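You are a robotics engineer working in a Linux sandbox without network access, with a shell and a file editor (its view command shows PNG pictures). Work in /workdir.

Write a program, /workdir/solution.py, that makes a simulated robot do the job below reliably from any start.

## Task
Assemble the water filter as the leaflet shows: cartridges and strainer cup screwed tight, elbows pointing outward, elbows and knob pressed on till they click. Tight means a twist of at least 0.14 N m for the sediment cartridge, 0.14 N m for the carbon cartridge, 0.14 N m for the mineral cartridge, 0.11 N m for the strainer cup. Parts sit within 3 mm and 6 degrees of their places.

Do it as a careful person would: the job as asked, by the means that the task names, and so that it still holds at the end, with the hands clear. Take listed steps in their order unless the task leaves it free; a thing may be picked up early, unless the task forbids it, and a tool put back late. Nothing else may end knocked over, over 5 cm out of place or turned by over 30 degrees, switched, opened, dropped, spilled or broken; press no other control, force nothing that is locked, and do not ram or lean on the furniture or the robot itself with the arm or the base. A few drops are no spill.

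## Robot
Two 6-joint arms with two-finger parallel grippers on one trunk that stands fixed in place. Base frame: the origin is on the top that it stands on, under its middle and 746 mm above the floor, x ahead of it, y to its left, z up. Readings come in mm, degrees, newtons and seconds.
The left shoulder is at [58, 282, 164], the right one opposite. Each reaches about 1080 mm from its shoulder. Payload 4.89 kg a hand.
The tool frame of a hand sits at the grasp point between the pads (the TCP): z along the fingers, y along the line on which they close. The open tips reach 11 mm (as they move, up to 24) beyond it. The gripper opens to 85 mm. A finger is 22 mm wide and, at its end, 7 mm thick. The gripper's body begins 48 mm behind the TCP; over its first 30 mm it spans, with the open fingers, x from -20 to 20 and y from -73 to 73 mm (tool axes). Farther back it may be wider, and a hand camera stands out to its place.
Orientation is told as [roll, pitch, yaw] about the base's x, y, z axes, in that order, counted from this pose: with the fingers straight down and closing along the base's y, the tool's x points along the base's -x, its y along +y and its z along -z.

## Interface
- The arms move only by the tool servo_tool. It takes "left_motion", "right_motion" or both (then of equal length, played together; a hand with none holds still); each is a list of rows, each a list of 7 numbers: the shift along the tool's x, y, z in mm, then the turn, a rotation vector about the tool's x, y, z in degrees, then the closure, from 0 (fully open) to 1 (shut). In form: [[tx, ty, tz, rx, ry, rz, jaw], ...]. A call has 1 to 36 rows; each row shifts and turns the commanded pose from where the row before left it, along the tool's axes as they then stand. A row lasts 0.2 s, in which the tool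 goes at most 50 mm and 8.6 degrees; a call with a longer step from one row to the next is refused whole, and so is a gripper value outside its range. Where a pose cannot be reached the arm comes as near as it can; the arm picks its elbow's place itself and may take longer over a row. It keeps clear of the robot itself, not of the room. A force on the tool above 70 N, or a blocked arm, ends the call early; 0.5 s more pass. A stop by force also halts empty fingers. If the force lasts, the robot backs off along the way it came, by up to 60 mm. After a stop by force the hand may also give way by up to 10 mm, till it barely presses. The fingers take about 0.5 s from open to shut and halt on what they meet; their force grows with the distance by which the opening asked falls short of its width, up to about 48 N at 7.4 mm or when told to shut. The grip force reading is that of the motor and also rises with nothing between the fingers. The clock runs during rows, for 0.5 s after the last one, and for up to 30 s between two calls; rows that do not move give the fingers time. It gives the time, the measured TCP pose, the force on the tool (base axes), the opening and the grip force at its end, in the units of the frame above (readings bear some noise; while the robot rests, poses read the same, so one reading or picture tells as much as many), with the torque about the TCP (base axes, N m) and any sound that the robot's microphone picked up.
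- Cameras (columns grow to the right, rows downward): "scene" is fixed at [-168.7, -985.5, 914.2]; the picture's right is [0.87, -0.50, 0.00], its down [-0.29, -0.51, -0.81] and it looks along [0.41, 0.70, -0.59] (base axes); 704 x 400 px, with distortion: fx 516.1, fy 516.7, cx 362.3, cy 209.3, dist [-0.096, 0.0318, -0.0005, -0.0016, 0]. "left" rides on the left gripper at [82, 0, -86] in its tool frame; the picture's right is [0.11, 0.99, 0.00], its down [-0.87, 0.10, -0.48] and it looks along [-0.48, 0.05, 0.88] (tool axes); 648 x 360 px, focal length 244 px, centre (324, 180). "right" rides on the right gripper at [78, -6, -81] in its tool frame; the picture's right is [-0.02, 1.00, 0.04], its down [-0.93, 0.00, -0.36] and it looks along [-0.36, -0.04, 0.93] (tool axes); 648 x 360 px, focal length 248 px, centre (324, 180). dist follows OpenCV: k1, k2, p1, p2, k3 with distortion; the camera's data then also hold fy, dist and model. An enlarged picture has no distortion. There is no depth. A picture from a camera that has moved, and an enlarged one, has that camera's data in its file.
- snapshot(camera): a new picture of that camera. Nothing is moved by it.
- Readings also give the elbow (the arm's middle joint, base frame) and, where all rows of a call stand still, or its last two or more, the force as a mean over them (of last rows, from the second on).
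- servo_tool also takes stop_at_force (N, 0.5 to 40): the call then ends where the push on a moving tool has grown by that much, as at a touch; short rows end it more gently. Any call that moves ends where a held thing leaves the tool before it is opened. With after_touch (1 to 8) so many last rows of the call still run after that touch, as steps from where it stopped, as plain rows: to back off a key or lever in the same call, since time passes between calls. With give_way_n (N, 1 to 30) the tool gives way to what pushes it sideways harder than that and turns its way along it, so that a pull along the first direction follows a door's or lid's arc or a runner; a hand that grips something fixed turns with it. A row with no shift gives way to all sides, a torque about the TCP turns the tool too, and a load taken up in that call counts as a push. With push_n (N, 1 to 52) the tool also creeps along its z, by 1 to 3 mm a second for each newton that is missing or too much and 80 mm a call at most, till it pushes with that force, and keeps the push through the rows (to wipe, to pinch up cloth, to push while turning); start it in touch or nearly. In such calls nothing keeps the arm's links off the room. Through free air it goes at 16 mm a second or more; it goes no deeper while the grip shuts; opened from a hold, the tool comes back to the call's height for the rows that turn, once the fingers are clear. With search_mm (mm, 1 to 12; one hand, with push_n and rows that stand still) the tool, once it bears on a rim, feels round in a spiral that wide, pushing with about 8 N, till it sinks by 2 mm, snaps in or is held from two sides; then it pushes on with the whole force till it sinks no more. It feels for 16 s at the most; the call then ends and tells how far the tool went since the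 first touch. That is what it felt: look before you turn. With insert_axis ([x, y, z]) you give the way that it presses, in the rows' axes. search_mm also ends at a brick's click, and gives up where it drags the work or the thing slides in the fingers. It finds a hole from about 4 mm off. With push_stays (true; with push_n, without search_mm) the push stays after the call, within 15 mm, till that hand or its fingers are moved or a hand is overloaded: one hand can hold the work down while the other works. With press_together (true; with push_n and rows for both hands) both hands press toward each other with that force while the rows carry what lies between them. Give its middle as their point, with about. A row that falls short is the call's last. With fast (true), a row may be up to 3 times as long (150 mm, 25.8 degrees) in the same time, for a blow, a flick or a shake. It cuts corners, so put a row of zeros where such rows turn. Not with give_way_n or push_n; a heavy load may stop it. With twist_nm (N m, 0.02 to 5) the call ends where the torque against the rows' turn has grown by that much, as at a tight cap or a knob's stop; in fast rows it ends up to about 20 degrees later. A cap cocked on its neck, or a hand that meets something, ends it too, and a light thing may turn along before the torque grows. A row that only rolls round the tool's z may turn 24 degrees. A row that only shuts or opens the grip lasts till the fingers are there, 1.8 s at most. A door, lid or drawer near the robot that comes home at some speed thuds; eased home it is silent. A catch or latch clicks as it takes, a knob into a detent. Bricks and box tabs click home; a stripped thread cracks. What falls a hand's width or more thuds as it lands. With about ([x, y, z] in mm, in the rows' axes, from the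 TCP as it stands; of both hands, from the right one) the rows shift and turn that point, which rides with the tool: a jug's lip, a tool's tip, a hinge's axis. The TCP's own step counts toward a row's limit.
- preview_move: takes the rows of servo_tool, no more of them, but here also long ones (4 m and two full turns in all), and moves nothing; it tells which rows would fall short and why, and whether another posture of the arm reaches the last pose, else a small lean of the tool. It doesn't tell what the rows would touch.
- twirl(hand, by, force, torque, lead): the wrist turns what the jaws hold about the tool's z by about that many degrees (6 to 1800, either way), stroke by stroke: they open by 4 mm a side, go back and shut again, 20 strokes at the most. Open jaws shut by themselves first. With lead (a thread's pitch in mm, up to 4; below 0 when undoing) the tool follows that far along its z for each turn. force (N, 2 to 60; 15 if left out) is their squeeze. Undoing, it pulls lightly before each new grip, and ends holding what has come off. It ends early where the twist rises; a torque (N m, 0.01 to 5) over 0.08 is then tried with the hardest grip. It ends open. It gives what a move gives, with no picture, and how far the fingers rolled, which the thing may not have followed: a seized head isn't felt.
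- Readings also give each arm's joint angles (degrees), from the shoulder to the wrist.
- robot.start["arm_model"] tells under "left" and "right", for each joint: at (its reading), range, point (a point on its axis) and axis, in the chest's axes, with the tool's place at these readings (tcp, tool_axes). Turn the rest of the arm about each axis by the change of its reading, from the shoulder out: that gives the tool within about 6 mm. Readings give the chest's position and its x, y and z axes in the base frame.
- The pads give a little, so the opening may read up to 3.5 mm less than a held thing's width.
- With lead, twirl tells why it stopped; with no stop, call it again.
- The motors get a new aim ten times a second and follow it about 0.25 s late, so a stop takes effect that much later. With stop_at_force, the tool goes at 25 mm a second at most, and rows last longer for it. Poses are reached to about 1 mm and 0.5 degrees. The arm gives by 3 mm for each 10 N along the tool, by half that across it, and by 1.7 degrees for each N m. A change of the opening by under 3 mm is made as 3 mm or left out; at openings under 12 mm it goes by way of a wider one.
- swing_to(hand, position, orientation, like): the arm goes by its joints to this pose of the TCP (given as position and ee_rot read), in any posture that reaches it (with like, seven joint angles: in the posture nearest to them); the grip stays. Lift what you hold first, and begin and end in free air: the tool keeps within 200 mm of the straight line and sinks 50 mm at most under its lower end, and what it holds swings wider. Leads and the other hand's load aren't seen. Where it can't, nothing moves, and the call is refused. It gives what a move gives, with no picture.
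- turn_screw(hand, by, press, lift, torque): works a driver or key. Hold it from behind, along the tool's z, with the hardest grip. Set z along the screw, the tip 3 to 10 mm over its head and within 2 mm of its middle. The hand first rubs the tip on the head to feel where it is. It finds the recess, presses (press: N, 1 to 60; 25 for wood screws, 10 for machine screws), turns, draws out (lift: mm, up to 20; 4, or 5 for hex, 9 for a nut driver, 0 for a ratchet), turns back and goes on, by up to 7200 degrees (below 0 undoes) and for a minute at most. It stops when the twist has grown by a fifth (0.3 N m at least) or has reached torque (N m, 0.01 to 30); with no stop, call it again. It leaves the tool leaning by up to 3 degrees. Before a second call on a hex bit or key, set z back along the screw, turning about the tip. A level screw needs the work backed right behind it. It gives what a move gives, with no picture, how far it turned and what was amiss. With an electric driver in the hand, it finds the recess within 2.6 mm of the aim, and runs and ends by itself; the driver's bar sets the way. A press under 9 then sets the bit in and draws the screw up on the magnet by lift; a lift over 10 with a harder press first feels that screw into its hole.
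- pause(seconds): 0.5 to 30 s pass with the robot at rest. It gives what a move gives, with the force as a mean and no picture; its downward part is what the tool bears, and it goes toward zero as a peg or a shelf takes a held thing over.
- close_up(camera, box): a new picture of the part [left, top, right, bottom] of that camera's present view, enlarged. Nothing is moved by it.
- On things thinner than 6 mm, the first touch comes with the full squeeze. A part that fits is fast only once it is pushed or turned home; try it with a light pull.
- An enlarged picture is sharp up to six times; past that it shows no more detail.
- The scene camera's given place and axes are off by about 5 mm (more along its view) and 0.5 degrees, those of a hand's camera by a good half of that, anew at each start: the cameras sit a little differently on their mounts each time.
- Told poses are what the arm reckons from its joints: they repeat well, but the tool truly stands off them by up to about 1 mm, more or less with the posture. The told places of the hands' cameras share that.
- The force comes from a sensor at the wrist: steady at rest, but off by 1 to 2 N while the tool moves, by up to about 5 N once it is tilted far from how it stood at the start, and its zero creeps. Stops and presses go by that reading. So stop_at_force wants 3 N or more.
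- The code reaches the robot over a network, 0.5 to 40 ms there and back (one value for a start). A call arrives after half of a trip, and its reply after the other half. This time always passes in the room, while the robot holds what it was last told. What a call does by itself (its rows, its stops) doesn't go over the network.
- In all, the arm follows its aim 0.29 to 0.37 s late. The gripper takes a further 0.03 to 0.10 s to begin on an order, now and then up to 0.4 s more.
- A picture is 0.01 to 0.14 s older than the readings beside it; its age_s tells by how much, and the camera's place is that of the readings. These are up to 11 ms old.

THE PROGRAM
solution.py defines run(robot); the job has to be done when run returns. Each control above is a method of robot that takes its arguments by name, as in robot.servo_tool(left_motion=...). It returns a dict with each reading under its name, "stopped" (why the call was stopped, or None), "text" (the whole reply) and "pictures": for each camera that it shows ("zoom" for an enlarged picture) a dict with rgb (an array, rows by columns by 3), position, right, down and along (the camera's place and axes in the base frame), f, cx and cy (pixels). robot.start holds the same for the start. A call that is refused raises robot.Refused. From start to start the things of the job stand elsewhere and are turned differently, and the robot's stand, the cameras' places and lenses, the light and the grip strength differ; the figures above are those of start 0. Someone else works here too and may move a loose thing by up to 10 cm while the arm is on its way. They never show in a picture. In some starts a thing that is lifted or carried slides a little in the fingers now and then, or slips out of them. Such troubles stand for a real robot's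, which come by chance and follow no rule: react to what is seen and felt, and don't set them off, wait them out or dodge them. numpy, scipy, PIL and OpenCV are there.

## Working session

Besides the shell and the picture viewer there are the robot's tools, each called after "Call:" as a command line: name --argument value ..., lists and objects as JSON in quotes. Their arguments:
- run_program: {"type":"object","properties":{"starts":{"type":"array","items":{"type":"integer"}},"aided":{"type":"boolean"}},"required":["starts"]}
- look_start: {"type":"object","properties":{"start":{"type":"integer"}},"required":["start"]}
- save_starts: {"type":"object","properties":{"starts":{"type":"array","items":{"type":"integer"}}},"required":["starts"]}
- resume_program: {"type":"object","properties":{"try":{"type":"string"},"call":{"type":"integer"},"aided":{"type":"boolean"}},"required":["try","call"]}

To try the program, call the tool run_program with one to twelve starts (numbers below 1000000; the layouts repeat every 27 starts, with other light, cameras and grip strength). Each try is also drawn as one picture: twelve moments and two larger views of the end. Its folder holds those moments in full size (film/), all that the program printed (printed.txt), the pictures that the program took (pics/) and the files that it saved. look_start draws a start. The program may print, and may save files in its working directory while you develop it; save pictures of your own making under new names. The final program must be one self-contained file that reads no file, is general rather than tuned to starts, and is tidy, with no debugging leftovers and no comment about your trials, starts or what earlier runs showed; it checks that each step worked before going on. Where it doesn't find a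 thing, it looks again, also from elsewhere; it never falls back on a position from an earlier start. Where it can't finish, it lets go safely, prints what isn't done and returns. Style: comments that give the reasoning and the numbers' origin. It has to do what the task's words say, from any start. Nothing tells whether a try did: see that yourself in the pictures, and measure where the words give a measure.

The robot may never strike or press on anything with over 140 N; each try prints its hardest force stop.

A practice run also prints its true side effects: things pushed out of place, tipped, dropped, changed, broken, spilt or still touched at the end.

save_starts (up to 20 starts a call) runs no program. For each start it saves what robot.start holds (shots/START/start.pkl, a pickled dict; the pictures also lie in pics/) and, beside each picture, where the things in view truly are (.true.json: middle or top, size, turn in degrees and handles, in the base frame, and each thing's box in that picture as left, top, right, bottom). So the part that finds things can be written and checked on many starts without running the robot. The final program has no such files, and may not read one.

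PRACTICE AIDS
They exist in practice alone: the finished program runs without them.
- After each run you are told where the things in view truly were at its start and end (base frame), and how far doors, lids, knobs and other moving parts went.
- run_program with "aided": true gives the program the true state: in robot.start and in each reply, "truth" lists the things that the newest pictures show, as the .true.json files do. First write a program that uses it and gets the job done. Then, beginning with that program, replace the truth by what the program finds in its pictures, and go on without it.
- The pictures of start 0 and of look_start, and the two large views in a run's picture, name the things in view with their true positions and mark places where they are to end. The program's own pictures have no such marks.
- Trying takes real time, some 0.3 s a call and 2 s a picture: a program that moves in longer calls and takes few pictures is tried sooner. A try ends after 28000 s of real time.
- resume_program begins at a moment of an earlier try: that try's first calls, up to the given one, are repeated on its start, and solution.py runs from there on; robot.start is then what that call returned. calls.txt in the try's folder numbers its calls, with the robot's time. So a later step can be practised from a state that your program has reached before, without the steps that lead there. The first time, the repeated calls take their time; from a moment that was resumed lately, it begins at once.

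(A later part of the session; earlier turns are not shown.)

```bash
cd /workdir && cat src/70_look.py src/80_handle.py src/90_job.py exp/spy.py
```

```text
# ---------------------------------------------------------------------------
# Looking
# ---------------------------------------------------------------------------

WORK_AREA = np.array([(60, -260), (560, 340)])  # where the manifold is looked for: between the arms
# Camera places from the thing looked at, with the hand's yaw; for the left hand.
ROUND_MANIFOLD = [((0, 0, 300), -90), ((0, 150, 300), -20), ((-110, 0, 300), 10), ((60, 0, 330), 90)]
ROUND_AREA = [((40, -210, 420), 80), ((170, 30, 420), 80), ((10, 0, 450), 80)]


def around(thing, margin):
    """Points that a picture has to take in, to show the thing with a margin."""
    return (thing.at(thing.shape.edges[::3, :3])[:, None] + margin * np.r_[spokes(4), [Z, -Z]]).reshape(-1, 3)


class Lookout:
    """Keeps the table up to date with the hands' cameras. The scene camera is of little use: it is
    far off, and often an arm stands in its way."""

    def __init__(self, pilot):
        self.pilot, self.table, self.calibrated = pilot, pilot.table, set()

    def tour(self, hand, target, stations):
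        """Stops at each of the stations that the hand can reach."""
        self.pilot.park(OTHER[hand])
        for eye, yaw in stations:
            if self.pilot.aim(hand, target + MIRROR[hand] @ eye, target, SIDE[hand] * yaw):
                yield

    def find_manifold(self):
        middle, turns = np.r_[WORK_AREA.mean(axis=0), 0], [rot(Z, yaw) for yaw in range(0, 360, 4)]
        spots = lattice(*(np.arange(low + 70, high - 70, 7) for low, high in WORK_AREA.T), [-5])
        known = self.table.things.get(MANIFOLD)
        for hand in HANDS:
            for _ in self.tour(hand, middle, [((-20, 0, 450), 0), ((60, 90, 430), 60)]):
                views = [self.pilot.photograph(hand, lattice(*WORK_AREA.T, [0]), 1.2)]
                guesses = [guess for scale in ([known.scale] if known else (0.95, 1.04))
                           for guess in candidates(Thing(MANIFOLD, pose(), scale), turns, spots, views, 7, 5)]
                if known:
                    guesses = [known] + [guess.moved_to(shifted(guess.frame, (known.frame[2, 3] + 5) * Z)) for guess in guesses]
                sighting = best_fit(guesses, views, (5, 5, 0, 0, 0, 3, 0 if known else 0.03), COARSE)
                if sighting.quality > (SEEN if self.table.mounted else 0.3):
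                    self.table.note(sighting.thing)
                    return
        raise Setback("the manifold is not to be seen")

    def find_leaflet(self, hand):
        """It faces the robot from the back of the table, and tells where the wall is."""
        target, region = np.array([520, 40, 60]), np.r_[lattice([400], [-330, 430], [0]), lattice([600], [-330, 430], [270])]
        views = [self.pilot.photograph(hand, region, 1.3) for _ in self.tour(hand, target, [((-230, 0, 360), 0), ((-180, 140, 400), -20)])]
        spots = lattice(np.arange(330, 651, 10), np.arange(-260, 361, 10), [self.table.height()])
        if views:
            guesses = candidates(Thing(LEAFLET, pose(), 1), [rot(Z, yaw) for yaw in range(-120, -59, 2)], spots, views, 10, 12)
            sighting = best_fit(guesses, views, FLAT, COARSE)
            if sighting.quality > SEEN:
                self.table.note(sighting.thing)

    def calibrate(self, hand):
        """The camera sits about 3 mm and 0.3 degrees off its told place, too much for the fits of
        this kit. Seen from several sides, the manifold shows where it truly sits."""
        base = self.table.things[MANIFOLD]
        views = [self.pilot.photograph(hand, around(base, 12), 0.55)
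                 for _ in self.tour(hand, base.frame[:3, 3], ROUND_MANIFOLD + ROUND_AREA)]
        if len(views) < 3:
            raise Setback("the manifold can't be seen from enough sides")
        base = fit(base, views, (5, 5, 5, 0, 0, 3, 0.03), (5, 5, 4, 4, 3, 3, 2, 2, 1.5, 1, 1, 0.7, 0.5, 0.5), remount=True)
        self.pilot.cameras[hand].cast = colour_cast(base, views)
        self.table.note(base)
        self.calibrated.add(hand)

    def scan(self, hand, middle):
        """An area round this point, and views of it from three sides."""
        if hand not in self.calibrated:
            self.calibrate(hand)
        if LEAFLET not in self.table.things:
            self.find_leaflet(hand)
        area = middle[:2] + np.array([(-290, -230), (270, 230)])
        return area, [self.pilot.photograph(hand, lattice(*area.T, [0]), 0.65) for _ in self.tour(hand, middle, ROUND_AREA)]

    def survey(self):
        """Finds everything afresh: first beside the manifold, then what is still missing from other
        viewpoints and farther out. Plain things come last, when fewer places are left for them."""
        table = self.table
        table.surveyed = False
        table.things = {shape: thing for shape, thing in table.things.items() if shape in (MANIFOLD, LEAFLET, *table.mounted)}
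        self.find_manifold()
        wanted = sorted(PARTS, key=lambda part: (not set(part.paints) & set(HUES), -len(part.edges)))
        for ahead, aside in ((300, 225), (360, 90), (340, 470)):
            y = table.things[MANIFOLD].frame[1, 3]
            scans = [self.scan(hand, np.array([ahead, y + SIDE[hand] * aside, 0])) for hand in HANDS]
            for shape in wanted + list(BOARDS):
                if shape not in table.things:
                    table.search(shape, [(area, views) for area, views in scans if views])
            if all(part in table.things for part in PARTS):
                break
        table.surveyed = True

    def refit(self, thing, view, freedom):
        """The thing as the view shows it, near where it is thought to be."""
        others = self.table.solids(thing.shape)
        sighting = best_fit([thing], [view], freedom, FINE, others, retries=4)
        if sighting.quality < SEEN:
            raise Setback(f"the {thing.shape.name} is not where it was thought to be")
        return sighting.thing

    def inspect(self, hand, part):
        """A last look at a loose part. One view can't tell its distance, so it stays at its height."""
        thing = self.table.things[part]
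        view = self.pilot.photograph(hand, around(thing, 10), 0.25)
        self.table.note(self.refit(thing, view, (4, 4, 0.1, 2, 2, 8, 0)))
        return self.table.things[part]

    def inspect_manifold(self, hand):
        base = self.table.things[MANIFOLD]
        self.table.note(self.refit(base, self.pilot.photograph(hand, around(base, 8), 0.35), FLAT))

    def inspect_hold(self, hand, held):
        """How a part truly lies in the fingers. The pads centre it along y and keep it from turning
        much except about y. All is told in the tool's frame."""
        tool = self.pilot.tool(hand)
        view = self.pilot.photograph(hand, around(held.moved_to(tool @ held.frame), 8), 0.2)
        view.tool, view.blockers = pose(), [solid.placed(inverse(tool)) for solid in view.blockers]
        sighting = best_fit([held], [view], (2, 0.5, 0.3, 1.5, 4, 3, 0), FINE, retries=4)
        if sighting.quality < SEEN:
            raise Setback(f"the {held.shape.name} is not held as it should be")
        return sighting.thing

    def inspect_seat(self, hand, part):
        """How a part sits on the manifold. Its port centres it, so one view tells its height."""
        self.inspect_manifold(hand)
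        seated = self.table.seated(part)
        view = self.pilot.photograph(hand, around(seated, 14), 0.25)
        guesses = [seated.moved_to(shifted(seated.frame, up * Z)) for up in (0, 3, 6, 9, 12)]
        sighting = best_fit(guesses, [view], (0.1, 0.1, 3, 1, 1, 8, 0), FINE[2:], self.table.solids(part), retries=2)
        if sighting.quality < SEEN:
            raise Setback(f"the {part.name} is not on its port")
        return sighting.thing


# ---------------------------------------------------------------------------
# Handling a part
# ---------------------------------------------------------------------------

PRESS = 50.0  # N; push fits take up to 45
HOLD_DOWN = 12.0  # N; makes a thread catch, and keeps the loose manifold from turning along
SNUG, TIGHT = 0.1, 0.3  # N m; a free thread takes 0.03, and the task asks for at most 0.14


class Handling:
    """Carries out one move, from reaching for the part to being clear of it again."""

    def __init__(self, lookout, part, move):
        self.lookout, self.pilot, self.table = lookout, lookout.pilot, lookout.table
        self.part, self.move, self.hand, self.grip = part, move, move.hand, move.grip
        self.held = None  # the part in the tool's frame
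        self.free_force = 0.0  # the upward force that the hand reads while nothing bears it

    def perform(self):
        """Tells whether the part was fastened on the manifold."""
        pilot, hand, grip = self.pilot, self.hand, self.grip
        pilot.park(OTHER[hand], self.move.swivel)
        pilot.jaws(hand, grip.opening)
        pilot.travel(hand, grip.tool(self.table.things[self.part].frame, HOVER))
        thing = self.lookout.inspect(hand, self.part)
        if len(straight(pilot.tool(hand), grip.tool(thing.frame, HOVER), step=8, turn=8)) > 2:
            return False  # it lies otherwise than was planned for
        try:
            self.take(thing)
            if not (self.move.mounts and self.table.is_on_port(thing)):
                self.bring(thing)
            if self.move.mounts:
                {"screwed": self.screw, "pressed": self.press, "set": self.sink}[self.part.fastening]()
        finally:
            self.let_go()
        return self.move.mounts

    def where(self):
        """The held part, in the base frame."""
        return self.held.moved_to(self.pilot.tool(self.hand) @ self.held.frame)

    def above_seat(self):
        return self.table.misfit(self.where())[1]

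    def push(self):
        return self.pilot.force(self.hand)[2] - self.free_force

    def is_holding(self):
        """The pads give, so the opening may read up to 3.5 mm less than the width."""
        return -5 < self.pilot.opening(self.hand) - self.grip.width < 2.5

    def squeeze(self):
        """A part that is only set in its place is spared the full force of the jaws."""
        self.pilot.jaws(self.hand, self.grip.width - 3 if self.part.fastening == "set" else 0)
        if not self.is_holding():
            raise Setback(f"the fingers missed the {self.part.name}")

    def take(self, thing):
        pilot, hand = self.pilot, self.hand
        pilot.expect_free(pilot.line(hand, self.grip.tool(thing.frame, HOVER - 10)))
        self.free_force = pilot.force(hand)[2]
        pilot.expect_free(pilot.line(hand, self.grip.tool(thing.frame), step=4, stop_at_force=BUMP))
        self.squeeze()
        hold = inverse(pilot.tool(hand)) @ thing.frame
        hold[1, 3] = self.grip.hold[1, 3]
        self.held = thing.moved_to(hold)

    def bring(self, thing):
        """Lifts the part and lowers it onto its goal; failing that, back to where it was."""
        try:
            self.pilot.expect_free(self.pilot.shift(self.hand, LIFT * Z, step=8))
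            if self.move.mounts:
                self.offer()
            else:
                self.carry_over(self.move.goal, LIFT)
                self.held = self.lookout.inspect_hold(self.hand, self.held)
                self.lower(self.move.goal, 6)
        except Setback:
            if self.is_holding():
                self.pilot.shift(self.hand, LIFT * Z, step=8)
                self.carry_over(thing.frame, LIFT)
                self.lower(thing.frame, 20)
            raise

    def carry_over(self, frame, height):
        self.pilot.travel(self.hand, shifted(frame @ inverse(self.held.frame), height * Z), self.held)
        if not self.is_holding():
            raise Setback(f"the {self.part.name} slipped out")

    def lower(self, frame, from_height):
        """Down to that height above the frame, then slowly on till the part touches."""
        tool = frame @ inverse(self.held.frame)
        self.pilot.expect_free(self.pilot.line(self.hand, shifted(tool, from_height * Z), step=5, stop_at_force=BUMP))
        self.free_force = self.pilot.force(self.hand)[2]
        self.pilot.shift(self.hand, -(from_height + 3) * Z, step=1.5, stop_at_force=TOUCH)

    def offer(self):
        """Sets the part on its port. Seen from the same place, part and port share most errors."""
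        before = self.table.things[MANIFOLD].frame
        self.carry_over(self.move.goal, 45)
        self.held = self.lookout.inspect_hold(self.hand, self.held)
        self.table.things[self.part] = self.where()
        self.lookout.inspect_manifold(self.hand)
        goal = self.table.things[MANIFOLD].frame @ inverse(before) @ self.move.goal
        self.pilot.line(self.hand, shifted(goal @ inverse(self.held.frame), 40 * Z))
        self.lower(goal, 17)

    def sink(self):
        """Feels for the bore if the part stands on its rim."""
        if self.above_seat() > self.part.rim * self.table.scale() - 3:
            self.pilot.follow(self.hand, [self.pilot.tool(self.hand)], push_n=HOLD_DOWN, search_mm=3)

    def press(self):
        for _ in range(25):
            if self.push() > PRESS:
                return
            self.pilot.shift(self.hand, -min(3, (PRESS + 4 - self.push()) / STIFFNESS) * Z)
        raise Setback(f"the {self.part.name} finds no support")

    def ease_off(self):
        if self.push() > TOUCH:
            self.pilot.shift(self.hand, (self.push() - 1) / STIFFNESS * Z)

    def free_arc(self, axis):
        """The tool at the middle of the arc through which it can roll about this upright axis, down
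        to the seat, and half of that arc."""
        tool, room = self.pilot.tool(self.hand), self.pilot.room(self.hand, self.part)

        def is_free(angle):
            rolled = turned(tool, rot(-Z, angle), axis)
            return all(room.gap_at(shifted(rolled, -down * Z), opening) > LEAST_GAP
                       for down in (0, self.above_seat()) for opening in (self.grip.width, self.grip.width + 7))

        on, back = (max(itertools.takewhile(lambda angle: is_free(way * angle), range(0, 300, 3)), default=0) for way in (1, -1))
        return turned(tool, rot(-Z, (on - back) / 2), axis), (on + back) / 2

    def screw(self):
        """Strokes run quickly till the twist rises, as the seal is met; then slowly, since the arm
        stops late and the thread's end is hard."""
        pilot, hand = self.pilot, self.hand
        self.sink()
        axis = self.where().frame[:3, 3]
        middle, half = self.free_arc(axis)

        def roll_to(angle, per_row, **options):
            tool = pilot.tool(hand)
            left = angle - wrapped(heading(middle[:3, 0]) - heading(tool[:3, 0]))
            pilot.follow(hand, [turned(tool, rot(-Z, step), axis) for step in spaced(0, left, per_row)], **options)
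            return bool(pilot.readings["stopped"])

        is_snug = False
        for _ in range(math.ceil(1200 / max(2 * half, 20)) + 4):  # the threads have about 2.2 turns
            stopped = roll_to(half, 1 if is_snug else 8, still=0, push_n=HOLD_DOWN, twist_nm=TIGHT if is_snug else SNUG)
            if stopped and is_snug:
                return
            is_snug |= stopped
            self.ease_off()
            pilot.jaws(hand, self.grip.width + 7)
            roll_to(-half, 8.4)
            start = turned(middle, rot(Z, half), axis)
            start[2, 3] = pilot.tool(hand)[2, 3]
            pilot.line(hand, start)
            self.squeeze()
        raise Setback(f"the {self.part.name} does not get tight")

    def let_go(self):
        pilot, hand = self.pilot, self.hand
        self.ease_off()
        if self.held:
            self.table.note(self.where())
        pilot.jaws(hand, self.grip.opening)
        pilot.shift(hand, -HOVER * pilot.tool(hand)[:3, 2], step=12)


# ---------------------------------------------------------------------------
# The job
# ---------------------------------------------------------------------------

MOVES_PER_PART = 12


class Fitter:
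    """Mounts the parts one by one. After any setback it finds out afresh how things stand."""

    def __init__(self, robot):
        self.table = Table()
        self.pilot = Pilot(robot, self.table)
        self.lookout = Lookout(self.pilot)

    def get_clear(self):
        for hand in HANDS:
            rise = CRUISE + 10 - self.pilot.tool(hand)[2, 3]
            if rise > 0:
                self.pilot.shift(hand, rise * Z)

    def check_seat(self, hand, part):
        """Two thirds of the task's limits; the rest is left for the error of measuring."""
        _, above, angle = self.table.misfit(self.lookout.inspect_seat(hand, part))
        if above > 2 or angle > 4:
            raise Setback(f"the {part.name} sits {above:.1f} mm high and {angle:.0f} degrees off")

    def advance(self, part, setbacks):
        """Makes the next move with this part. After repeated setbacks, it is not the first choice."""
        if not self.table.surveyed:
            self.get_clear()
            self.lookout.survey()
        if part not in self.table.things:
            raise Setback(f"the {part.name} is not to be seen")
        moves = Planner(self.table, self.pilot.lenses, part).moves()
        favourites = list(itertools.islice(moves, max(1, 3 * setbacks - 2)))
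        for move in itertools.islice(itertools.chain(reversed(favourites), moves), 30):
            with contextlib.suppress(NoWay):
                if Handling(self.lookout, part, move).perform():
                    self.table.things[part] = self.table.seated(part)
                    self.check_seat(move.hand, part)
                    self.table.mounted.append(part)
                return
        raise Setback(f"no hand gets at the {part.name}")

    def mount(self, part):
        setbacks = 0
        for _ in range(MOVES_PER_PART):
            try:
                self.advance(part, setbacks)
            except Setback as setback:
                print(f"Setback: {setback}.")
                setbacks += 1
                self.table.surveyed = False
            if part in self.table.mounted:
                return True
        return False

    def assemble(self):
        self.pilot.draw_in()
        for part in PARTS:
            if not self.mount(part):
                break
        self.get_clear()


def run(robot):
    fitter = Fitter(robot)
    fitter.assemble()
    missing = [part.name for part in PARTS if part not in fitter.table.mounted]
    print(f"Not done: {', '.join(missing)}." if missing else "The filter is assembled.")


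# ---- dev logging ----
import time,pickle,traceback,builtins
np.set_printoptions(precision=1,suppress=True,linewidth=200)
_log=open('log.txt','w');_G=dict(truth={},clock=0,n=0,pics=0,views=[],setbacks=0,t0=time.time())
def say(*a): builtins.print(*a,file=_log);_log.flush()
def print(*a):
    say('!!',_G['clock'],'#%d'%_G['n'],*a)
    if str(a[0]).startswith('Setback'):
        _G['setbacks']+=1
        if _G['setbacks']>=MAX_SETBACKS: raise KeyboardInterrupt
    else: builtins.print(*a)
def V(x): return '['+' '.join('%.1f'%v for v in x)+']'
def wrap(cls,name,before=None,after=None):
    f=getattr(cls,name)
    def g(*a,**k):
        if before: before(*a,**k)
        r=f(*a,**k)
        if after: after(r,*a,**k)
        return r
    setattr(cls,name,g)
_STD=('clock','left_','right_','chest','left j','right j','head pan')
def _call(r,s,control,**k):
    _G['n']+=1;_G['clock']=r.get('clock',_G['clock'])
    if r.get('pictures'): _G['truth'].update({t['name']:t for t in r.get('truth') or []})
    if control=='close_up':
        _G['pics']+=1;_G.setdefault('tiles',[]).append(dict({a:b for a,b in r['pictures']['zoom'].items() if a!='rgb'},i=_G['pics']-1))
    elif control=='preview_move':
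        if 'fall short' in r['text']: say('    PREVIEW',r['text'][:200])
    else:
        h='left' if 'left_motion' in k else 'right';o={a:b for a,b in k.items() if 'motion' not in a}
        say('    #%d %.0f %s n%d'%(_G['n'],r['clock'],h[0],len(k.get(h+'_motion',[]))),*['%s=%s'%(a[:4],b) for a,b in o.items()],V(r[h+'_position']),V(r[h+'_ee_rot']),'F'+V(r[h+'_contact_force']),'Mz%.2f'%r[h+'_torque'][2],'w%.1f/%.0f'%(r[h+'_gripper_width'],r[h+'_grip_force']),(r['stopped'] or '').replace('the force on the tool changed by as much as was asked','F').split('; the c')[0].split('hand)')[-1][:90],*[l[:150] for l in r['text'].split('\n') if l and not l.startswith(_STD) and l!=r['stopped'] and 'mean' not in l])
wrap(Arms,'call',after=_call)
def _photo(v,s,hand,points,grain):
    tag=[f.name for f in traceback.extract_stack() if f.name not in('g','<listcomp>','_photo')][-1]
    _G['views'].append(dict(tag=tag,hand=hand,n=_G['n'],tiles=_G.pop('tiles'),tool=v.tool.copy(),mount=v.camera.mount.copy(),cast=v.camera.cast,blockers=[vars(b) for b in v.blockers],truth=dict(_G['truth']),table={k.name:(t.frame,t.scale) for k,t in s.table.things.items()},mounted=[p.name for p in s.table.mounted],part=_G.get('part'),fits=[]))
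wrap(Pilot,'photograph',after=_photo)
def err(t):
    n={'manifold':'filter manifold','leaflet':'water filter leaflet'}.get(t.shape.name,t.shape.name);u=_G['truth'].get(n)
    s='%s %s lean%.1f'%(t.shape.name[:4],V(t.middle()),t.lean())
    if not u: return s+(' yaw%.1f s%.3f'%(heading(t.frame[:3,0]),t.scale) if t.shape not in PARTS else '')
    if t.shape in PARTS: return s+' ERR%s %.1f'%(V(t.middle()+(t.frame[:3,0]*5.4*t.scale if t.shape.spout is not None else 0)-u['centre']),t.lean()-u['tilt'])
    return s+' ERR%s yaw%.1f s%.3f/%.3f'%(V(t.at((0,96*(t.shape is LEAFLET),0))-[*u['centre'][:2],u['foot_top_z'][0]]),wrapped(heading(t.frame[:3,0])-u['yaw']),t.scale,u['size'][0]/264)
_bf=best_fit
def best_fit(guesses,*a,**k):
    guesses=list(guesses);r=_bf(guesses,*a,**k);_G['q']=r.quality;_G.setdefault('qs',[]).append('%.2f'%r.quality)
    _G['views'][-1]['fits'].append((r.thing.shape.name,guesses[0].frame,r.thing.frame,r.thing.scale,r.quality));return r
def Q(): return 'q'+','.join(_G.pop('qs',[]))+' v%d'%(len(_G['views'])-1)
wrap(Table,'search',after=lambda r,s,sh,*a:say('  search',err(s.things[sh]) if sh in s.things else sh.name+' MISSING',Q()))
for _n in('find_manifold','calibrate','inspect_manifold'): wrap(Lookout,_n,after=lambda r,s,*a,_n=_n:say('  '+_n,err(s.table.things[MANIFOLD]),Q()))
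wrap(Lookout,'find_leaflet',after=lambda r,s,*a:say('  leaflet',err(s.table.things[LEAFLET]) if LEAFLET in s.table.things else 'MISSING',Q()))
wrap(Lookout,'survey',before=lambda s:say('SURVEY',_G['clock'],'#%d'%_G['n'],Q()))
wrap(Lookout,'inspect',after=lambda r,s,*a:say('  inspect',err(r),Q()))
wrap(Lookout,'inspect_hold',after=lambda r,s,h,held:say('  hold',err(r.moved_to(s.pilot.tool(h)@r.frame)),'d'+V(r.frame[:3,3]-held.frame[:3,3])+V(turn_vector(r.frame[:3,:3]@held.frame[:3,:3].T)),Q()))
wrap(Lookout,'inspect_seat',after=lambda r,s,*a:say('  seat',err(r),'misfit'+V(s.table.misfit(r)),Q()))
def _perf(s):
    g,m=s.grip,s.move;t=s.table.things[s.part];_G['part']=s.part.name
    say('MOVE %.0f #%d'%(_G['clock'],_G['n']),s.part.name,m.hand,m.swivel,'mount' if m.mounts else 'to %s lean %.0f'%(V(m.goal[:3,3]),angle_between(m.goal[:3,2],Z)),'slant %.0f>%.0f w%.1f/%.1f'%(angle_between(g.tool(t.frame)[:3,2],-Z),angle_between(g.tool(m.goal)[:3,2],-Z),g.width,g.opening))
wrap(Handling,'perform',before=_perf)
for _n in('offer','sink','press','screw'): wrap(Handling,_n,after=lambda r,s,_n=_n:say('  %s above %.1f push %.1f'%(_n,s.above_seat(),s.push())))
wrap(Handling,'free_arc',after=lambda r,*a:say('  arc',2*r[1]))
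_run=run
def run(robot):
    try: _run(robot)
    except KeyboardInterrupt: pass
    except BaseException: say(traceback.format_exc());builtins.print('CRASH',traceback.format_exc()[-200:])
    say('END',_G['clock'],'real',round(time.time()-_G['t0']),'setbacks',_G['setbacks']);pickle.dump(_G['views'],open('views.pkl','wb'))
```

```bash
cd /workdir && cat ov.sh lg.sh dev.py vw.py t10.py; ls; ls runs 2>/dev/null | tail -5; ls tables | head -40
```

```text
# ov.sh run_dir : overview without calls and survey details
grep -v '^    #' runs/$1/log.txt | awk '/^Traceback/{p=1} /^END/{p=0} !p' | grep -v "${2:-search\|calibrate\|leaflet\|find_mani\|inspect\|hold \|offer\|SURVEY\|screw \|sink\|arc \|press \|PREV}" | sed -e 's/\.0\([] ]\)/\1/g; s/-0\([] ]\)/0\1/g; s/ cartridge//; s/slant 0>0//; s/ w[0-9./]*$//' | uniq -f3 | cut -c1-130
# lg.sh run_dir from to : log lines between call numbers
awk -v a=$2 -v b=$3 '/^    #/{n=substr($1,2)+0} /^Traceback/{p=1} /^END/{p=0} !p && n>=a && n<=b' runs/$1/log.txt | sed -e 's/\.0\([] ]\)/\1/g; s/-0\([] ]\)/0\1/g; s/the \(left\|right\) tool //; s/stopped in row/ROW/; s/^ *//' | cut -c1-${4:-190}
import pickle,glob,numpy as np,cv2,json
def load(d):
    D=pickle.load(open(d+'/meta.pkl','rb'));fs=sorted(glob.glob(d+'/pics/*_zoom.png'))
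    assert len(fs)==len(D['meta']),(len(fs),len(D['meta']))
    for m,f in zip(D['meta'],fs): m['rgb']=cv2.imread(f)[...,::-1].copy()
    return D
def ortho(ms,xr,yr,z,mmpp):
    xs=np.arange(xr[1],xr[0],-mmpp);ys=np.arange(yr[1],yr[0],-mmpp);out=np.zeros((len(xs),len(ys),3),'u1')
    P=np.stack([*np.meshgrid(xs,ys,indexing='ij'),np.full(out.shape[:2],z)],-1)
    for p in ms:
        q=(P-p['position'])@np.c_[p['right'],p['down'],p['along']]
        u=(p['cx']+p['f']*q[...,0]/q[...,2]-.5).astype('f4');v=(p['cy']+p['f']*q[...,1]/q[...,2]-.5).astype('f4')
        ok=(u>=0)&(v>=0)&(u<=647)&(v<=359); out[ok]=cv2.remap(p['rgb'],u,v,cv2.INTER_LINEAR)[ok]
    return out
def show(ims,cols,f='/tmp/a.png'):
    h=max(i.shape[0] for i in ims);w=max(i.shape[1] for i in ims);rows=-(-len(ims)//cols);W=np.zeros((rows*h,cols*w,3),'u1')
    for k,i in enumerate(ims): W[k//cols*h:k//cols*h+i.shape[0],k%cols*w:k%cols*w+i.shape[1]]=i if i.ndim==3 else i[...,None]
    cv2.imwrite(f,W[...,::-1])
def mosaic(ms):
    f=min(m['f'] for m in ms)
    lo=np.min([-np.array([m['cx'],m['cy']])*f/m['f'] for m in ms],0);hi=np.max([(np.array(m['rgb'].shape[1::-1])-[m['cx'],m['cy']])*f/m['f'] for m in ms],0)
    sz=tuple(np.round(hi-lo).astype(int));out=np.zeros((sz[1],sz[0],3),'u1')
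    for m in ms:
        k=f/m['f'];o=(.5-np.array([m['cx'],m['cy']]))*k-lo-.5
        cv2.warpAffine(m['rgb'],np.array([[k,0,o[0]],[0,k,o[1]]]),sz,out,borderMode=cv2.BORDER_TRANSPARENT)
    return dict(ms[0],rgb=out,f=f,cx=-lo[0],cy=-lo[1])
def get(D,h,tag): return mosaic([m for m in D['meta'] if m['hand']==h and m['tag']==tag])
STARTS=[0,1,2,3,4,5,6,8,9,10,12,17]
import types,sys,time,os
def lib(upto='59'):
    src=''.join(open(f).read() for f in sorted(glob.glob('/workdir/src/*.py')) if os.path.basename(f)[:2]<=upto)
    fn='/tmp/sol_%d.py'%os.getpid();open(fn,'w').write(src);m=types.ModuleType('sol');sys.modules['sol']=m;exec(compile(src,fn,'exec'),m.__dict__);return m
def view(S,D,h,tag,mount):
    ms=[m for m in D['meta'] if m['hand']==h and m['tag']==tag];m=ms[0]
    bl=[S.block(m['tool'],lo,hi) for lo,hi,_ in S.gripper_boxes(m['w'],mount[:3,3])[:-1]]+[S.rod(*l) for l in S.arm_links(h,m['q'])[:4]+S.arm_links(S.OTHER[h],m['qo'])[:2]]
    return S.View(ms,m['tool'],types.SimpleNamespace(mount=mount,cast=D.get('cast',{}).get(h,np.ones(3,'f4'))),bl)
def draw(S,v,things,crop=None,size=320,reach=.4,dots=True):
    im=np.nan_to_num(np.exp(v.tones)-S.DARK).clip(0,255).astype('u1');o=np.zeros(2);k=1
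    if crop is not None:
        t=things[0];P=v.pixels(t.at(t.shape.edges[:,:3]));c=(P.min(0)+P.max(0))/2;r=(P.max(0)-P.min(0)).max()*crop;k=size/r;o=c-r/2
        im=cv2.warpAffine(im,np.c_[k*np.eye(2),-k*o],(size,size),flags=cv2.INTER_CUBIC)
    for t in things if dots else []:
        p,a,off,tr=v.match(t,reach,[])
        for q,w in zip((v.pixels(p)-o)*k,tr): cv2.circle(im,tuple(np.round(q*8).astype(int)),8,(0,255,0) if w>.4 else (255,0,255),-1,cv2.LINE_AA,3)
    return im
np.set_printoptions(precision=2,suppress=True,linewidth=200)
def calibrated(S,s):
    D=load('runs/011_start%d'%s);f='/tmp/cal%d.pkl'%s
    if not os.path.exists(f):
        t=D['truth']['filter manifold'];out={}
        for h in S.HANDS:
            M=D['mount'][h].copy();V=[view(S,D,h,'cal%d'%k,M) for k in range(7)]
            T=S.Thing(S.MANIFOLD,S.pose(S.rot(S.Z,t['yaw']),[*t['centre'][:2],t['foot_top_z'][0]]),t['size'][0]/264)
            F=S.fit(T,V,(5,5,5,0,0,3,.03),(5,5,4,4,3,3,2,2,1.5,1,1,.7,.5,.5),remount=True);out[h]=(M,F.frame,F.scale);out[h+'c']=S.colour_cast(F,V)
        pickle.dump(out,open(f,'wb'))
    out=pickle.load(open(f,'rb'));D['told']=D['mount'];D['mount']={h:out[h][0] for h in S.HANDS};D['cast']={h:out[h+'c'] for h in S.HANDS};D['man']=S.Thing(S.MANIFOLD,*out['left'][1:]);return D
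def shapes(S): return {s.name:s for s in(S.MANIFOLD,S.LEAFLET,*S.BOARDS,*S.PARTS)}
def recs(run):
    R=pickle.load(open('runs/%s/views.pkl'%run,'rb'));fs=sorted(glob.glob('runs/%s/pics/*_zoom.png'%run),key=lambda f:int(os.path.basename(f).split('_')[0]))
    for r in R:
        for t in r['tiles']: t['file']=fs[t['i']] if t['i']<len(fs) else None
    return R
def rview(S,r):
    return S.View([dict(t,rgb=cv2.imread(t['file'])[...,::-1].copy()) for t in r['tiles']],r['tool'],types.SimpleNamespace(mount=r['mount'].copy(),cast=r['cast']),[S.Solid(**b) for b in r['blockers']])
def rtable(S,r):
    T=S.Table();SH=shapes(S);T.surveyed=True;T.things={SH[k]:S.Thing(SH[k],*v) for k,v in r['table'].items()};T.mounted=[SH[k] for k in r['mounted']];return T
def moved(run):
    last={}
    for i,r in enumerate(recs(run)):
        for k,t in r['truth'].items():
            if k in last and np.linalg.norm(np.subtract(t['centre'],last[k][0]['centre']))>4 and k!=r['part']: print(run,k,'#%d-%d'%(last[k][1],r['n']),last[k][0]['centre'],last[k][0]['yaw'],'->',t['centre'],t['yaw'],t['tilt'])
            if k not in last or t is not last[k][0]: last[k]=t,r['n']
# vw.py run:call ... : last view at or before this call with its fit
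from dev import *
S=lib();SH=shapes(S);ims=[]
for a in sys.argv[1:]:
    run,n=a.split(':');R=recs(run);r=R[int(n[1:])] if n[0]=='v' else [r for r in R if r['n']<=int(n)][-1];v=rview(S,r);name,g,f,sc,q=r['fits'][-1]
    if r['tag']=='inspect_hold': f=r['tool']@f
    t=S.Thing(SH[name],f,sc);print(a,r['tag'],name,'q%.2f'%q)
    ims+=[draw(S,v,[t],1.5,256,dots=False),draw(S,v,[t],1.5,256)]
show(ims,4)
from dev import *
import signal
S=lib();from sol import *
SH={s.name:s for s in(MANIFOLD,LEAFLET,*BOARDS,*PARTS)};lens={h:np.array([80,0,-83.]) for h in HANDS}
def boom(*a): raise TimeoutError
signal.signal(signal.SIGALRM,boom)
for s in [int(a) for a in sys.argv[1:]] or STARTS:
    T=Table();T.surveyed=True
    for k,v in pickle.load(open('tables/%d.pkl'%s,'rb')).items():T.note(Thing(SH[k],*v))
    print('%2d'%s,end=' ')
    for p in PARTS:
        print(p.name[:3],end=' ')
        for i in range(4):
            t0=time.time();signal.alarm(20)
            try: m=next(Planner(T,lens,p).moves(),None)
            except TimeoutError: m=None
            signal.alarm(0);t0=time.time()-t0
            if m is None: print('NONE %.0fs'%t0,end='');break
            g=m.grip;tl=lambda f:angle_between(g.tool(f)[:3,2],-Z)
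            print('%s%s%s%s%s'%(m.hand[0].upper(),m.swivel or '','' if m.mounts else '(%.0f>%.0f)'%(tl(T.things[p].frame),tl(m.goal)),'' if g.opening-g.width>11 else '!%.1f'%((g.opening-g.width)/2),'' if t0<2 else '[%.0fs]'%t0),end='',flush=True)
            if m.mounts:break
            T.note(T.things[p].moved_to(m.goal))
        T.mounted.append(p);T.note(T.things[MANIFOLD]);print(end=' | ')
    print()
__pycache__
build.sh
dev.py
dims.py
ed.py
exp
grid.py
lg.sh
mont.py
old
ov.sh
pics
runs
short.sh
shots
solution.py
src
start0
t1.py
t10.py
t11.py
t12.py
t13.py
t2.py
t3.py
t4.py
t5.py
t6.py
t7.py
t8.py
t9.py
tab.py
tables
tri.py
vw.py
013_start4
014_start0
014_start12
014_start3
014_start4
0.pkl
1.pkl
10.pkl
12.pkl
17.pkl
2.pkl
3.pkl
4.pkl
5.pkl
6.pkl
8.pkl
9.pkl
```

```bash
cd /workdir && sh ov.sh 014_start0 | cut -c1-150 | tail -62
```

```text
MOVE 107 #115 sediment left 0 to [320 380 -5] lean 0 slant 27>67
MOVE 175 #136 sediment left 0 mount 
  seat sedi [309.1 85.4 89.5] lean0.2 ERR[0.1 -0.6 -0.5] 0.2 misfit[0.1 0.1 0.2] q0.42 v29
MOVE 289 #187 carbon left 0 to [420 380 -5] lean 0 slant 30>60
MOVE 330 #206 carbon left 0 mount 
  seat carb [336.8 7.1 89.3] lean0.1 ERR[-0.2 -0.9 -0.7] 0.1 misfit[0.1 0 0.1] q0.34 v36
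MOVE 445 #256 mineral left 0 mount 
  seat mine [364.3 -71.1 89.5] lean0.3 ERR[0.3 -0.1 -0.5] 0.3 misfit[0.2 0.2 0.3] q0.36 v41
MOVE 559 #305 mesh strainer right 0 to [420 -440 -5] lean 0 slant 3>7
MOVE 576 #312 mesh strainer right 0 mount 
  seat mesh [255.1 19.3 46.6] lean1.3 ERR[0.1 0.3 0.6] 1.3 misfit[0.3 -0.2 1.3] q0.33 v47
MOVE 612 #338 strainer cup right 0 to [300 -440 -5] lean 0 slant 25>67
MOVE 652 #355 strainer cup left 0 mount 
  seat stra [254.6 19.4 52.3] lean0.9 ERR[-0.4 -0.6 0.3] 0.9 misfit[0.3 0.3 0.9] q0.31 v54
MOVE 888 #504 red elbow right 0 to [439.1 -435.5 7.6] lean 94 slant 19>19
MOVE 928 #523 red elbow right 0 to [439.1 -435.5 7.6] lean 94 slant 3>3
MOVE 954 #538 red elbow left 0 to [420 380 -5] lean 0 slant 35>60
MOVE 964 #549 red elbow left 0 to [420 380 -5] lean 0 slant 28>68
MOVE 1013 #566 red elbow left 0 mount 
  seat red  [233.1 84 52.1] lean0.6 ERR[1.2 0.3 -0.9] 0.6 misfit[0.2 0.1 0.9] q0.43 v65
MOVE 1080 #612 blue elbow right 0 to [380.4 -441.6 7.6] lean 94 slant 4>3
MOVE 1121 #632 blue elbow right 0 to [400 -440 -5] lean 0 slant 27>68
MOVE 1152 #648 blue elbow right 0 mount 
  seat blue [301 -115 52.4] lean0.6 ERR[0 0.7 -0.6] 0.6 misfit[0.2 0.4 1.1] q0.37 v74
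MOVE 1204 #685 flow knob right 0 mount 
!! 1241.8 #706 Setback: the flow knob is not held as it should be.
MOVE 1282 #757 flow knob right 0 mount 
!! 1331.3 #778 Setback: the flow knob is not held as it should be.
MOVE 1371 #829 flow knob right 0 mount 
!! 1420.5 #850 Setback: the flow knob is not held as it should be.
END 1420.5 real 1348 setbacks 3
```

```bash
cd /workdir && sh lg.sh 014_start0 136 187 150; echo; sh lg.sh 014_start0 566 612 150
```

```text
#136 175 l n8 [362.2 327.7 121.8] [0.7 67.4 -50.8] F[1.9 0.9 0.3] Mz0.20 w63.2/0 
MOVE 175 #136 sediment cartridge left 0 mount slant 0>0 w50.8/62.8
#137 177 l n2 [362.2 327.8 121.9] [0.7 67.4 -50.8] F[2.1 1.1 0.2] Mz0.22 w63.2/0 
#139 183 l n24 [320.4 379.8 190.2] [-0.2 -0.1 75.1] F[-0.6 -1.3 0.9] Mz-0.02 w63.2/0 
#140 185 l n6 stop=8 [320.5 379.8 168.3] [0 0 75] F[0 -1.3 1] Mz0.01 w63.2/0 
inspect sedi [320.1 380.1 51.1] lean0 ERR[0.1 0.1 0.1] 0 q0.45 v25
#143 186 l n3 [319.2 380.5 157.1] [0 0 75] F[0.2 -1.1 1.3] Mz-0.01 w63.2/0 
#144 190 l n16 stop=8 [321.2 380.2 102.3] [0 0 75] F[0.3 -1.1 0.5] Mz0.00 w63.2/0 
#145 191 l n2 [321.1 380.1 102.5] [0 0 75] F[0 -1 1] Mz0.00 w49.6/48 
#146 193 l n6 [320.7 380.2 132.1] [0 0 75] F[0 -1.4 -1.6] Mz-0.02 w49.6/48 
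#148 196 l n10 [307.8 85.3 185.8] [0.1 0.2 15] F[0.3 -0.6 -1.3] Mz-0.02 w49.6/47 
#149 197 l n2 stop=8 [308 85.5 186] [0 0.2 15.1] F[0.4 -0.7 -1.3] Mz-0.02 w49.6/47 
hold sedi [307.2 85.5 134.4] lean0 ERR[0.2 -0.5 -0.6] 0 d[0.1 0.2 0.2][0 -0.2 0.7] q0.38 v26
inspect_manifold mani [308.8 -2.7 20.4] lean0 ERR[-0.2 -0.7 1] yaw-0.6 s1.037/1.038 q0.54 v27
#156 200 l n3 [309.6 84.8 180.8] [0 0.2 15.1] F[0 -0.3 -1.1] Mz-0.03 w49.6/48 
#157 202 l n7 stop=8 [309.5 85.7 158] [0 0.2 15.1] F[0.3 -1.1 -1.1] Mz-0.01 w49.6/47 
#158 204 l n16 stop=4 [309.4 85.8 150.9] [0 0.2 15.1] F[-0.1 -0.2 -2] Mz0.00 w49.6/47 : F
offer above 9.9 push -0.9
sink above 9.9 push -0.9
arc 339.0
#159 212 l n28 push=12 twis=0.1 [308.7 85.7 148.4] [0 0.2 156.1] F[-2.3 1.1 7.7] Mz0.01 w49.6/47 
#160 214 l n3 [308.7 85.7 148.4] [0 0.3 156] F[-1.1 0.2 3.7] Mz-0.01 w49.6/48 
#161 215 l n2 [308.7 85.7 148.4] [0 0.3 156] F[-0.1 -1 1.1] Mz-0.02 w58.4/0 
#162 223 l n36 [308.5 85.6 146.7] [0.1 0.2 93.7] F[0.3 -0.7 0.6] Mz0.00 w58.4/0 
#163 225 l n7 [308.5 85.6 146.7] [-0.2 0 135.4] F[0 -0.7 0.5] Mz-0.01 w58.4/0 
#164 227 l n3 [307.5 86.2 146.7] [-0.3 0.5 134.9] F[0.4 -0.6 0.3] Mz-0.01 w58.4/0 
#165 229 l n2 [308.2 86.7 146.8] [-0.2 0.6 134.9] F[0.5 -0.8 0.5] Mz-0.02 w49.6/48 
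#166 239 l n36 push=12 twis=0.1 [308 84.9 143.7] [-0.2 0.6 -148.5] F[-0.4 0.1 10.4] Mz0.01 w49.6/48 
#167 242 l n7 push=12 twis=0.1 [307.9 86.2 142.8] [-0.2 0.6 156.3] F[-2.4 2.2 14.4] Mz0.02 w49.6/47 
#168 243 l n3 [307.9 86.2 142.9] [-0.2 0.6 156.2] F[0.4 -1.1 1.3] Mz0.00 w49.6/48 
#169 244 l n2 [307.9 86.2 142.8] [-0.2 0.1 156.2] F[0.1 -1.4 0.8] Mz-0.02 w58.8/0 
#170 252 l n36 [308.3 86.5 142.4] [-0.4 0.3 93.8] F[-0.2 -0.8 0.4] Mz-0.01 w58.8/0 
#171 254 l n7 [307.6 86.8 142.4] [-0.3 0.3 135.2] F[0.4 -0.6 0.8] Mz0.00 w58.8/0 
#172 255 l n3 [308.6 86.3 142.4] [0.2 0.5 135.2] F[0.2 -0.6 0.9] Mz-0.01 w58.8/0 
#173 257 l n2 [308.5 86.3 142.6] [0.1 0.5 135.2] F[0.2 0.1 0.6] Mz-0.02 w49.6/47 
#174 267 l n36 push=12 twis=0.1 [308.1 85 139.5] [0.2 0.5 -137.4] F[0 -1 2.1] Mz-0.12 w49.6/48 : the torque grew by the amount asked
#175 268 l n2 [308.1 85 139.5] [0.2 0.5 -136.3] F[0.5 -1 1] Mz0.00 w58.8/0 
#176 276 l n35 [308.8 86 139.4] [0.3 0.3 135] F[0.4 -0.7 0.6] Mz0.00 w58.8/0 
#177 277 l n3 [308.1 86.4 139.5] [-0.2 0.2 135] F[0.6 -1.1 0.3] Mz0.01 w58.8/0 
#178 278 l n2 [308.2 86.5 139.7] [-0.2 0.2 135] F[0.5 -1.3 0.7] Mz0.02 w49.6/47 
#179 285 l n36 push=12 twis=0.3 [308.5 86.8 139.4] [-0.3 0.3 114.8] F[0.4 -0.6 1] Mz0.05 w49.6/47 : the torque grew by the amount asked
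screw above -1.6 push 2.1
#180 286 l n2 [308.5 86.8 139.4] [-0.3 0.2 114.8] F[0.4 -0.9 0.5] Mz-0.01 w62.8/0 
#181 289 l n8 [308.1 87 204.2] [-0.3 0.3 114.8] F[0.2 -0.9 -0.5] Mz-0.01 w62.8/0 
inspect_manifold mani [309.3 -2.4 20.4] lean0 ERR[0.3 -0.4 1] yaw0.4 s1.037/1.038 q0.49 v28
seat sedi [309.1 85.4 89.5] lean0.2 ERR[0.1 -0.6 -0.5] 0.2 misfit[0.1 0.1 0.2] q0.42 v29
MOVE 289 #187 carbon cartridge left 0 to [420 380 -5] lean 0 slant 30>60 w50.2/62.2

#566 1013 l n8 [426.8 461.7 57.8] [1.2 67.2 82] F[0.3 -1.8 -0.7] Mz0.03 w44.8/0 
MOVE 1013 #566 red elbow left 0 mount slant 0>0 w33.0/45.0
#567 1015 l n2 [426.8 461.6 57.8] [1.2 67.2 82] F[0.4 -2 -0.6] Mz0.00 w44.8/0 
#569 1022 l n32 [413.8 381 191] [-0.3 -0.1 -99] F[-0.2 -0.6 0] Mz0.00 w44.8/0 
#570 1027 l n12 stop=8 [413.3 380.7 103.9] [-0.3 -0.1 -98.9] F[0.2 -0.8 0.7] Mz0.02 w44.8/0 
inspect red  [420.6 380.9 15.4] lean0 ERR[1.1 0.8 1.4] 0 q0.45 v61
#572 1028 l n3 [414.2 381.8 93.4] [0.2 -0.3 -99.4] F[-0.1 -0.9 0.2] Mz0.00 w44.8/0 
#573 1032 l n16 stop=8 [414.3 381.9 38.8] [0.3 0.1 -99.4] F[-0.2 -1.2 0.4] Mz0.01 w44.8/0 
#574 1033 l n2 [414.4 381.9 39] [0.2 0.2 -99.4] F[-0.1 -0.9 0.8] Mz0.00 w32.8/47 
#575 1035 l n6 [414.2 381.7 68.7] [0.2 0.2 -99.4] F[0.1 -1 -0.6] Mz0.02 w32.8/48 
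#577 1040 l n17 [231.8 90 228.9] [0.3 -0.1 -161] F[0.4 -0.6 -0.3] Mz0.02 w32.8/47 
#578 1045 l n14 stop=8 [231.7 90.3 120.2] [0.2 -0.1 -161] F[0.6 -0.8 -0.1] Mz0.02 w32.8/48 
hold red  [234.2 83.9 96.6] lean1 ERR[1.4 0.1 1.6] 1 d[0.1 0.3 0][0 -0.7 0.1] q0.40 v62
inspect_manifold mani [308.4 -2 20.4] lean0 ERR[0.4 -1 1] yaw-0.1 s1.037/1.038 q0.47 v63
#584 1047 l n3 [230.1 89.9 116.1] [-0.1 1.1 -161] F[0 -1 0.1] Mz0.00 w32.8/47 
#585 1049 l n7 stop=8 [229.7 90.5 92.5] [0.5 1 -161] F[-0.3 -1 -0.2] Mz0.00 w32.8/48 
#586 1051 l n16 stop=4 [230.1 90.8 89.2] [0.5 1.1 -161] F[1.2 -0.8 -0.5] Mz0.01 w32.8/48 : F
offer above 13.6 push -0.3
#587 1052 l n3 [230.2 90.7 87.2] [0.7 1.2 -161] F[2.4 -1.1 0.5] Mz0.02 w32.8/48 
#588 1054 l n3 [230.4 90.7 84.3] [0.6 1.1 -161] F[1 -1.1 0.9] Mz0.03 w32.8/48 
#589 1055 l n3 [230.2 90.5 80.9] [0.5 1.2 -161] F[2.2 0.5 1.1] Mz0.01 w32.8/48 
#590 1056 l n3 [230.3 90.8 78.9] [0.7 1.2 -161] F[2.1 -0.7 2] Mz0.02 w32.8/48 
#591 1057 l n3 [230.5 90.5 78.6] [0.7 1.2 -161] F[1.1 0.5 10.5] Mz0.01 w32.8/48 
#592 1059 l n3 [230.8 90.5 77.5] [0.4 1 -161] F[2.1 4.6 17.2] Mz0.26 w32.8/48  heard: snap
#593 1060 l n3 [231 90.4 77.5] [0.3 0.9 -161.1] F[0.6 6.3 24.9] Mz0.26 w32.8/48 
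#594 1061 l n3 [231 90.3 77.4] [0.2 1 -161.1] F[-2.4 8 34.4] Mz0.21 w32.8/48 
#595 1063 l n3 [230.9 90.3 77.2] [0.1 1 -161.1] F[-3.3 8.5 42.3] Mz0.18 w32.8/48 
#596 1064 l n3 [230.8 90.3 73.4] [0.3 1.1 -161.5] F[-2.2 8.2 37.2] Mz0.00 w32.8/48 
#597 1065 l n3 [230.9 90.3 73.4] [0.3 1.1 -161.5] F[-2.6 9.3 43.8] Mz-0.06 w32.8/48 
#598 1066 l n3 [230.9 90.4 70.5] [0.8 1.1 -161.7] F[1 0.5 1.2] Mz-0.11 w32.8/48 : the force on the tool passed its limit at 80 N (the readings are fro
#599 1068 l n3 [231 90.4 70.5] [0.6 0.9 -162] F[-0.9 2.2 9.2] Mz-0.29 w32.8/48  stops so far: 1, the hardest at 80 N
#600 1069 l n3 [230.9 90.4 70.5] [0.7 0.8 -161.2] F[-2.7 4.2 18] Mz0.13 w32.8/48  stops so far: 1, the hardest at 80 N
#601 1070 l n3 [230.8 90.3 70.5] [0.8 1 -160.7] F[-5 5.6 26.9] Mz0.43 w33.2/48  stops so far: 1, the hardest at 80 N
#602 1072 l n3 [230.7 90.3 70.5] [0.8 1.1 -160.6] F[-6.7 7.3 35.5] Mz0.48 w33.2/48  stops so far: 1, the hardest at 80 N
#603 1073 l n3 [230.7 90.3 70.5] [0.8 1.1 -160.7] F[-7.8 9 44.3] Mz0.45 w33.2/48  stops so far: 1, the hardest at 80 N
#604 1074 l n3 [230.7 90.3 70.4] [0.8 1.2 -160.9] F[-9.6 10.5 52.6] Mz0.32 w32.8/47  stops so far: 1, the hardest at 80 N
press above -5.1 push 52.8
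#605 1076 l n3 [230.8 90.3 70.4] [0.8 1.2 -161] F[-0.8 1.5 6.8] Mz0.25 w32.8/48  stops so far: 1, the hardest at 80 N
#606 1077 l n2 [230.7 90.4 70.4] [0.8 1.2 -161] F[0.4 -0.7 0.2] Mz0.01 w44.8/0  stops so far: 1, the hardest at 80 N
#607 1080 l n8 [229.7 90.6 132.7] [0.5 0.9 -161.5] F[0 -0.8 -0.5] Mz-0.01 w44.8/0  stops so far: 1, the hardest at 80 N
inspect_manifold mani [308.5 -1.9 20.4] lean0 ERR[0.5 -0.9 1] yaw-0.1 s1.037/1.038 q0.50 v64
seat red  [233.1 84 52.1] lean0.6 ERR[1.2 0.3 -0.9] 0.6 misfit[0.2 0.1 0.9] q0.43 v65
MOVE 1080 #612 blue elbow right 0 to [380.4 -441.6 7.6] lean 94 slant 4>3 w33.6/45.6
```

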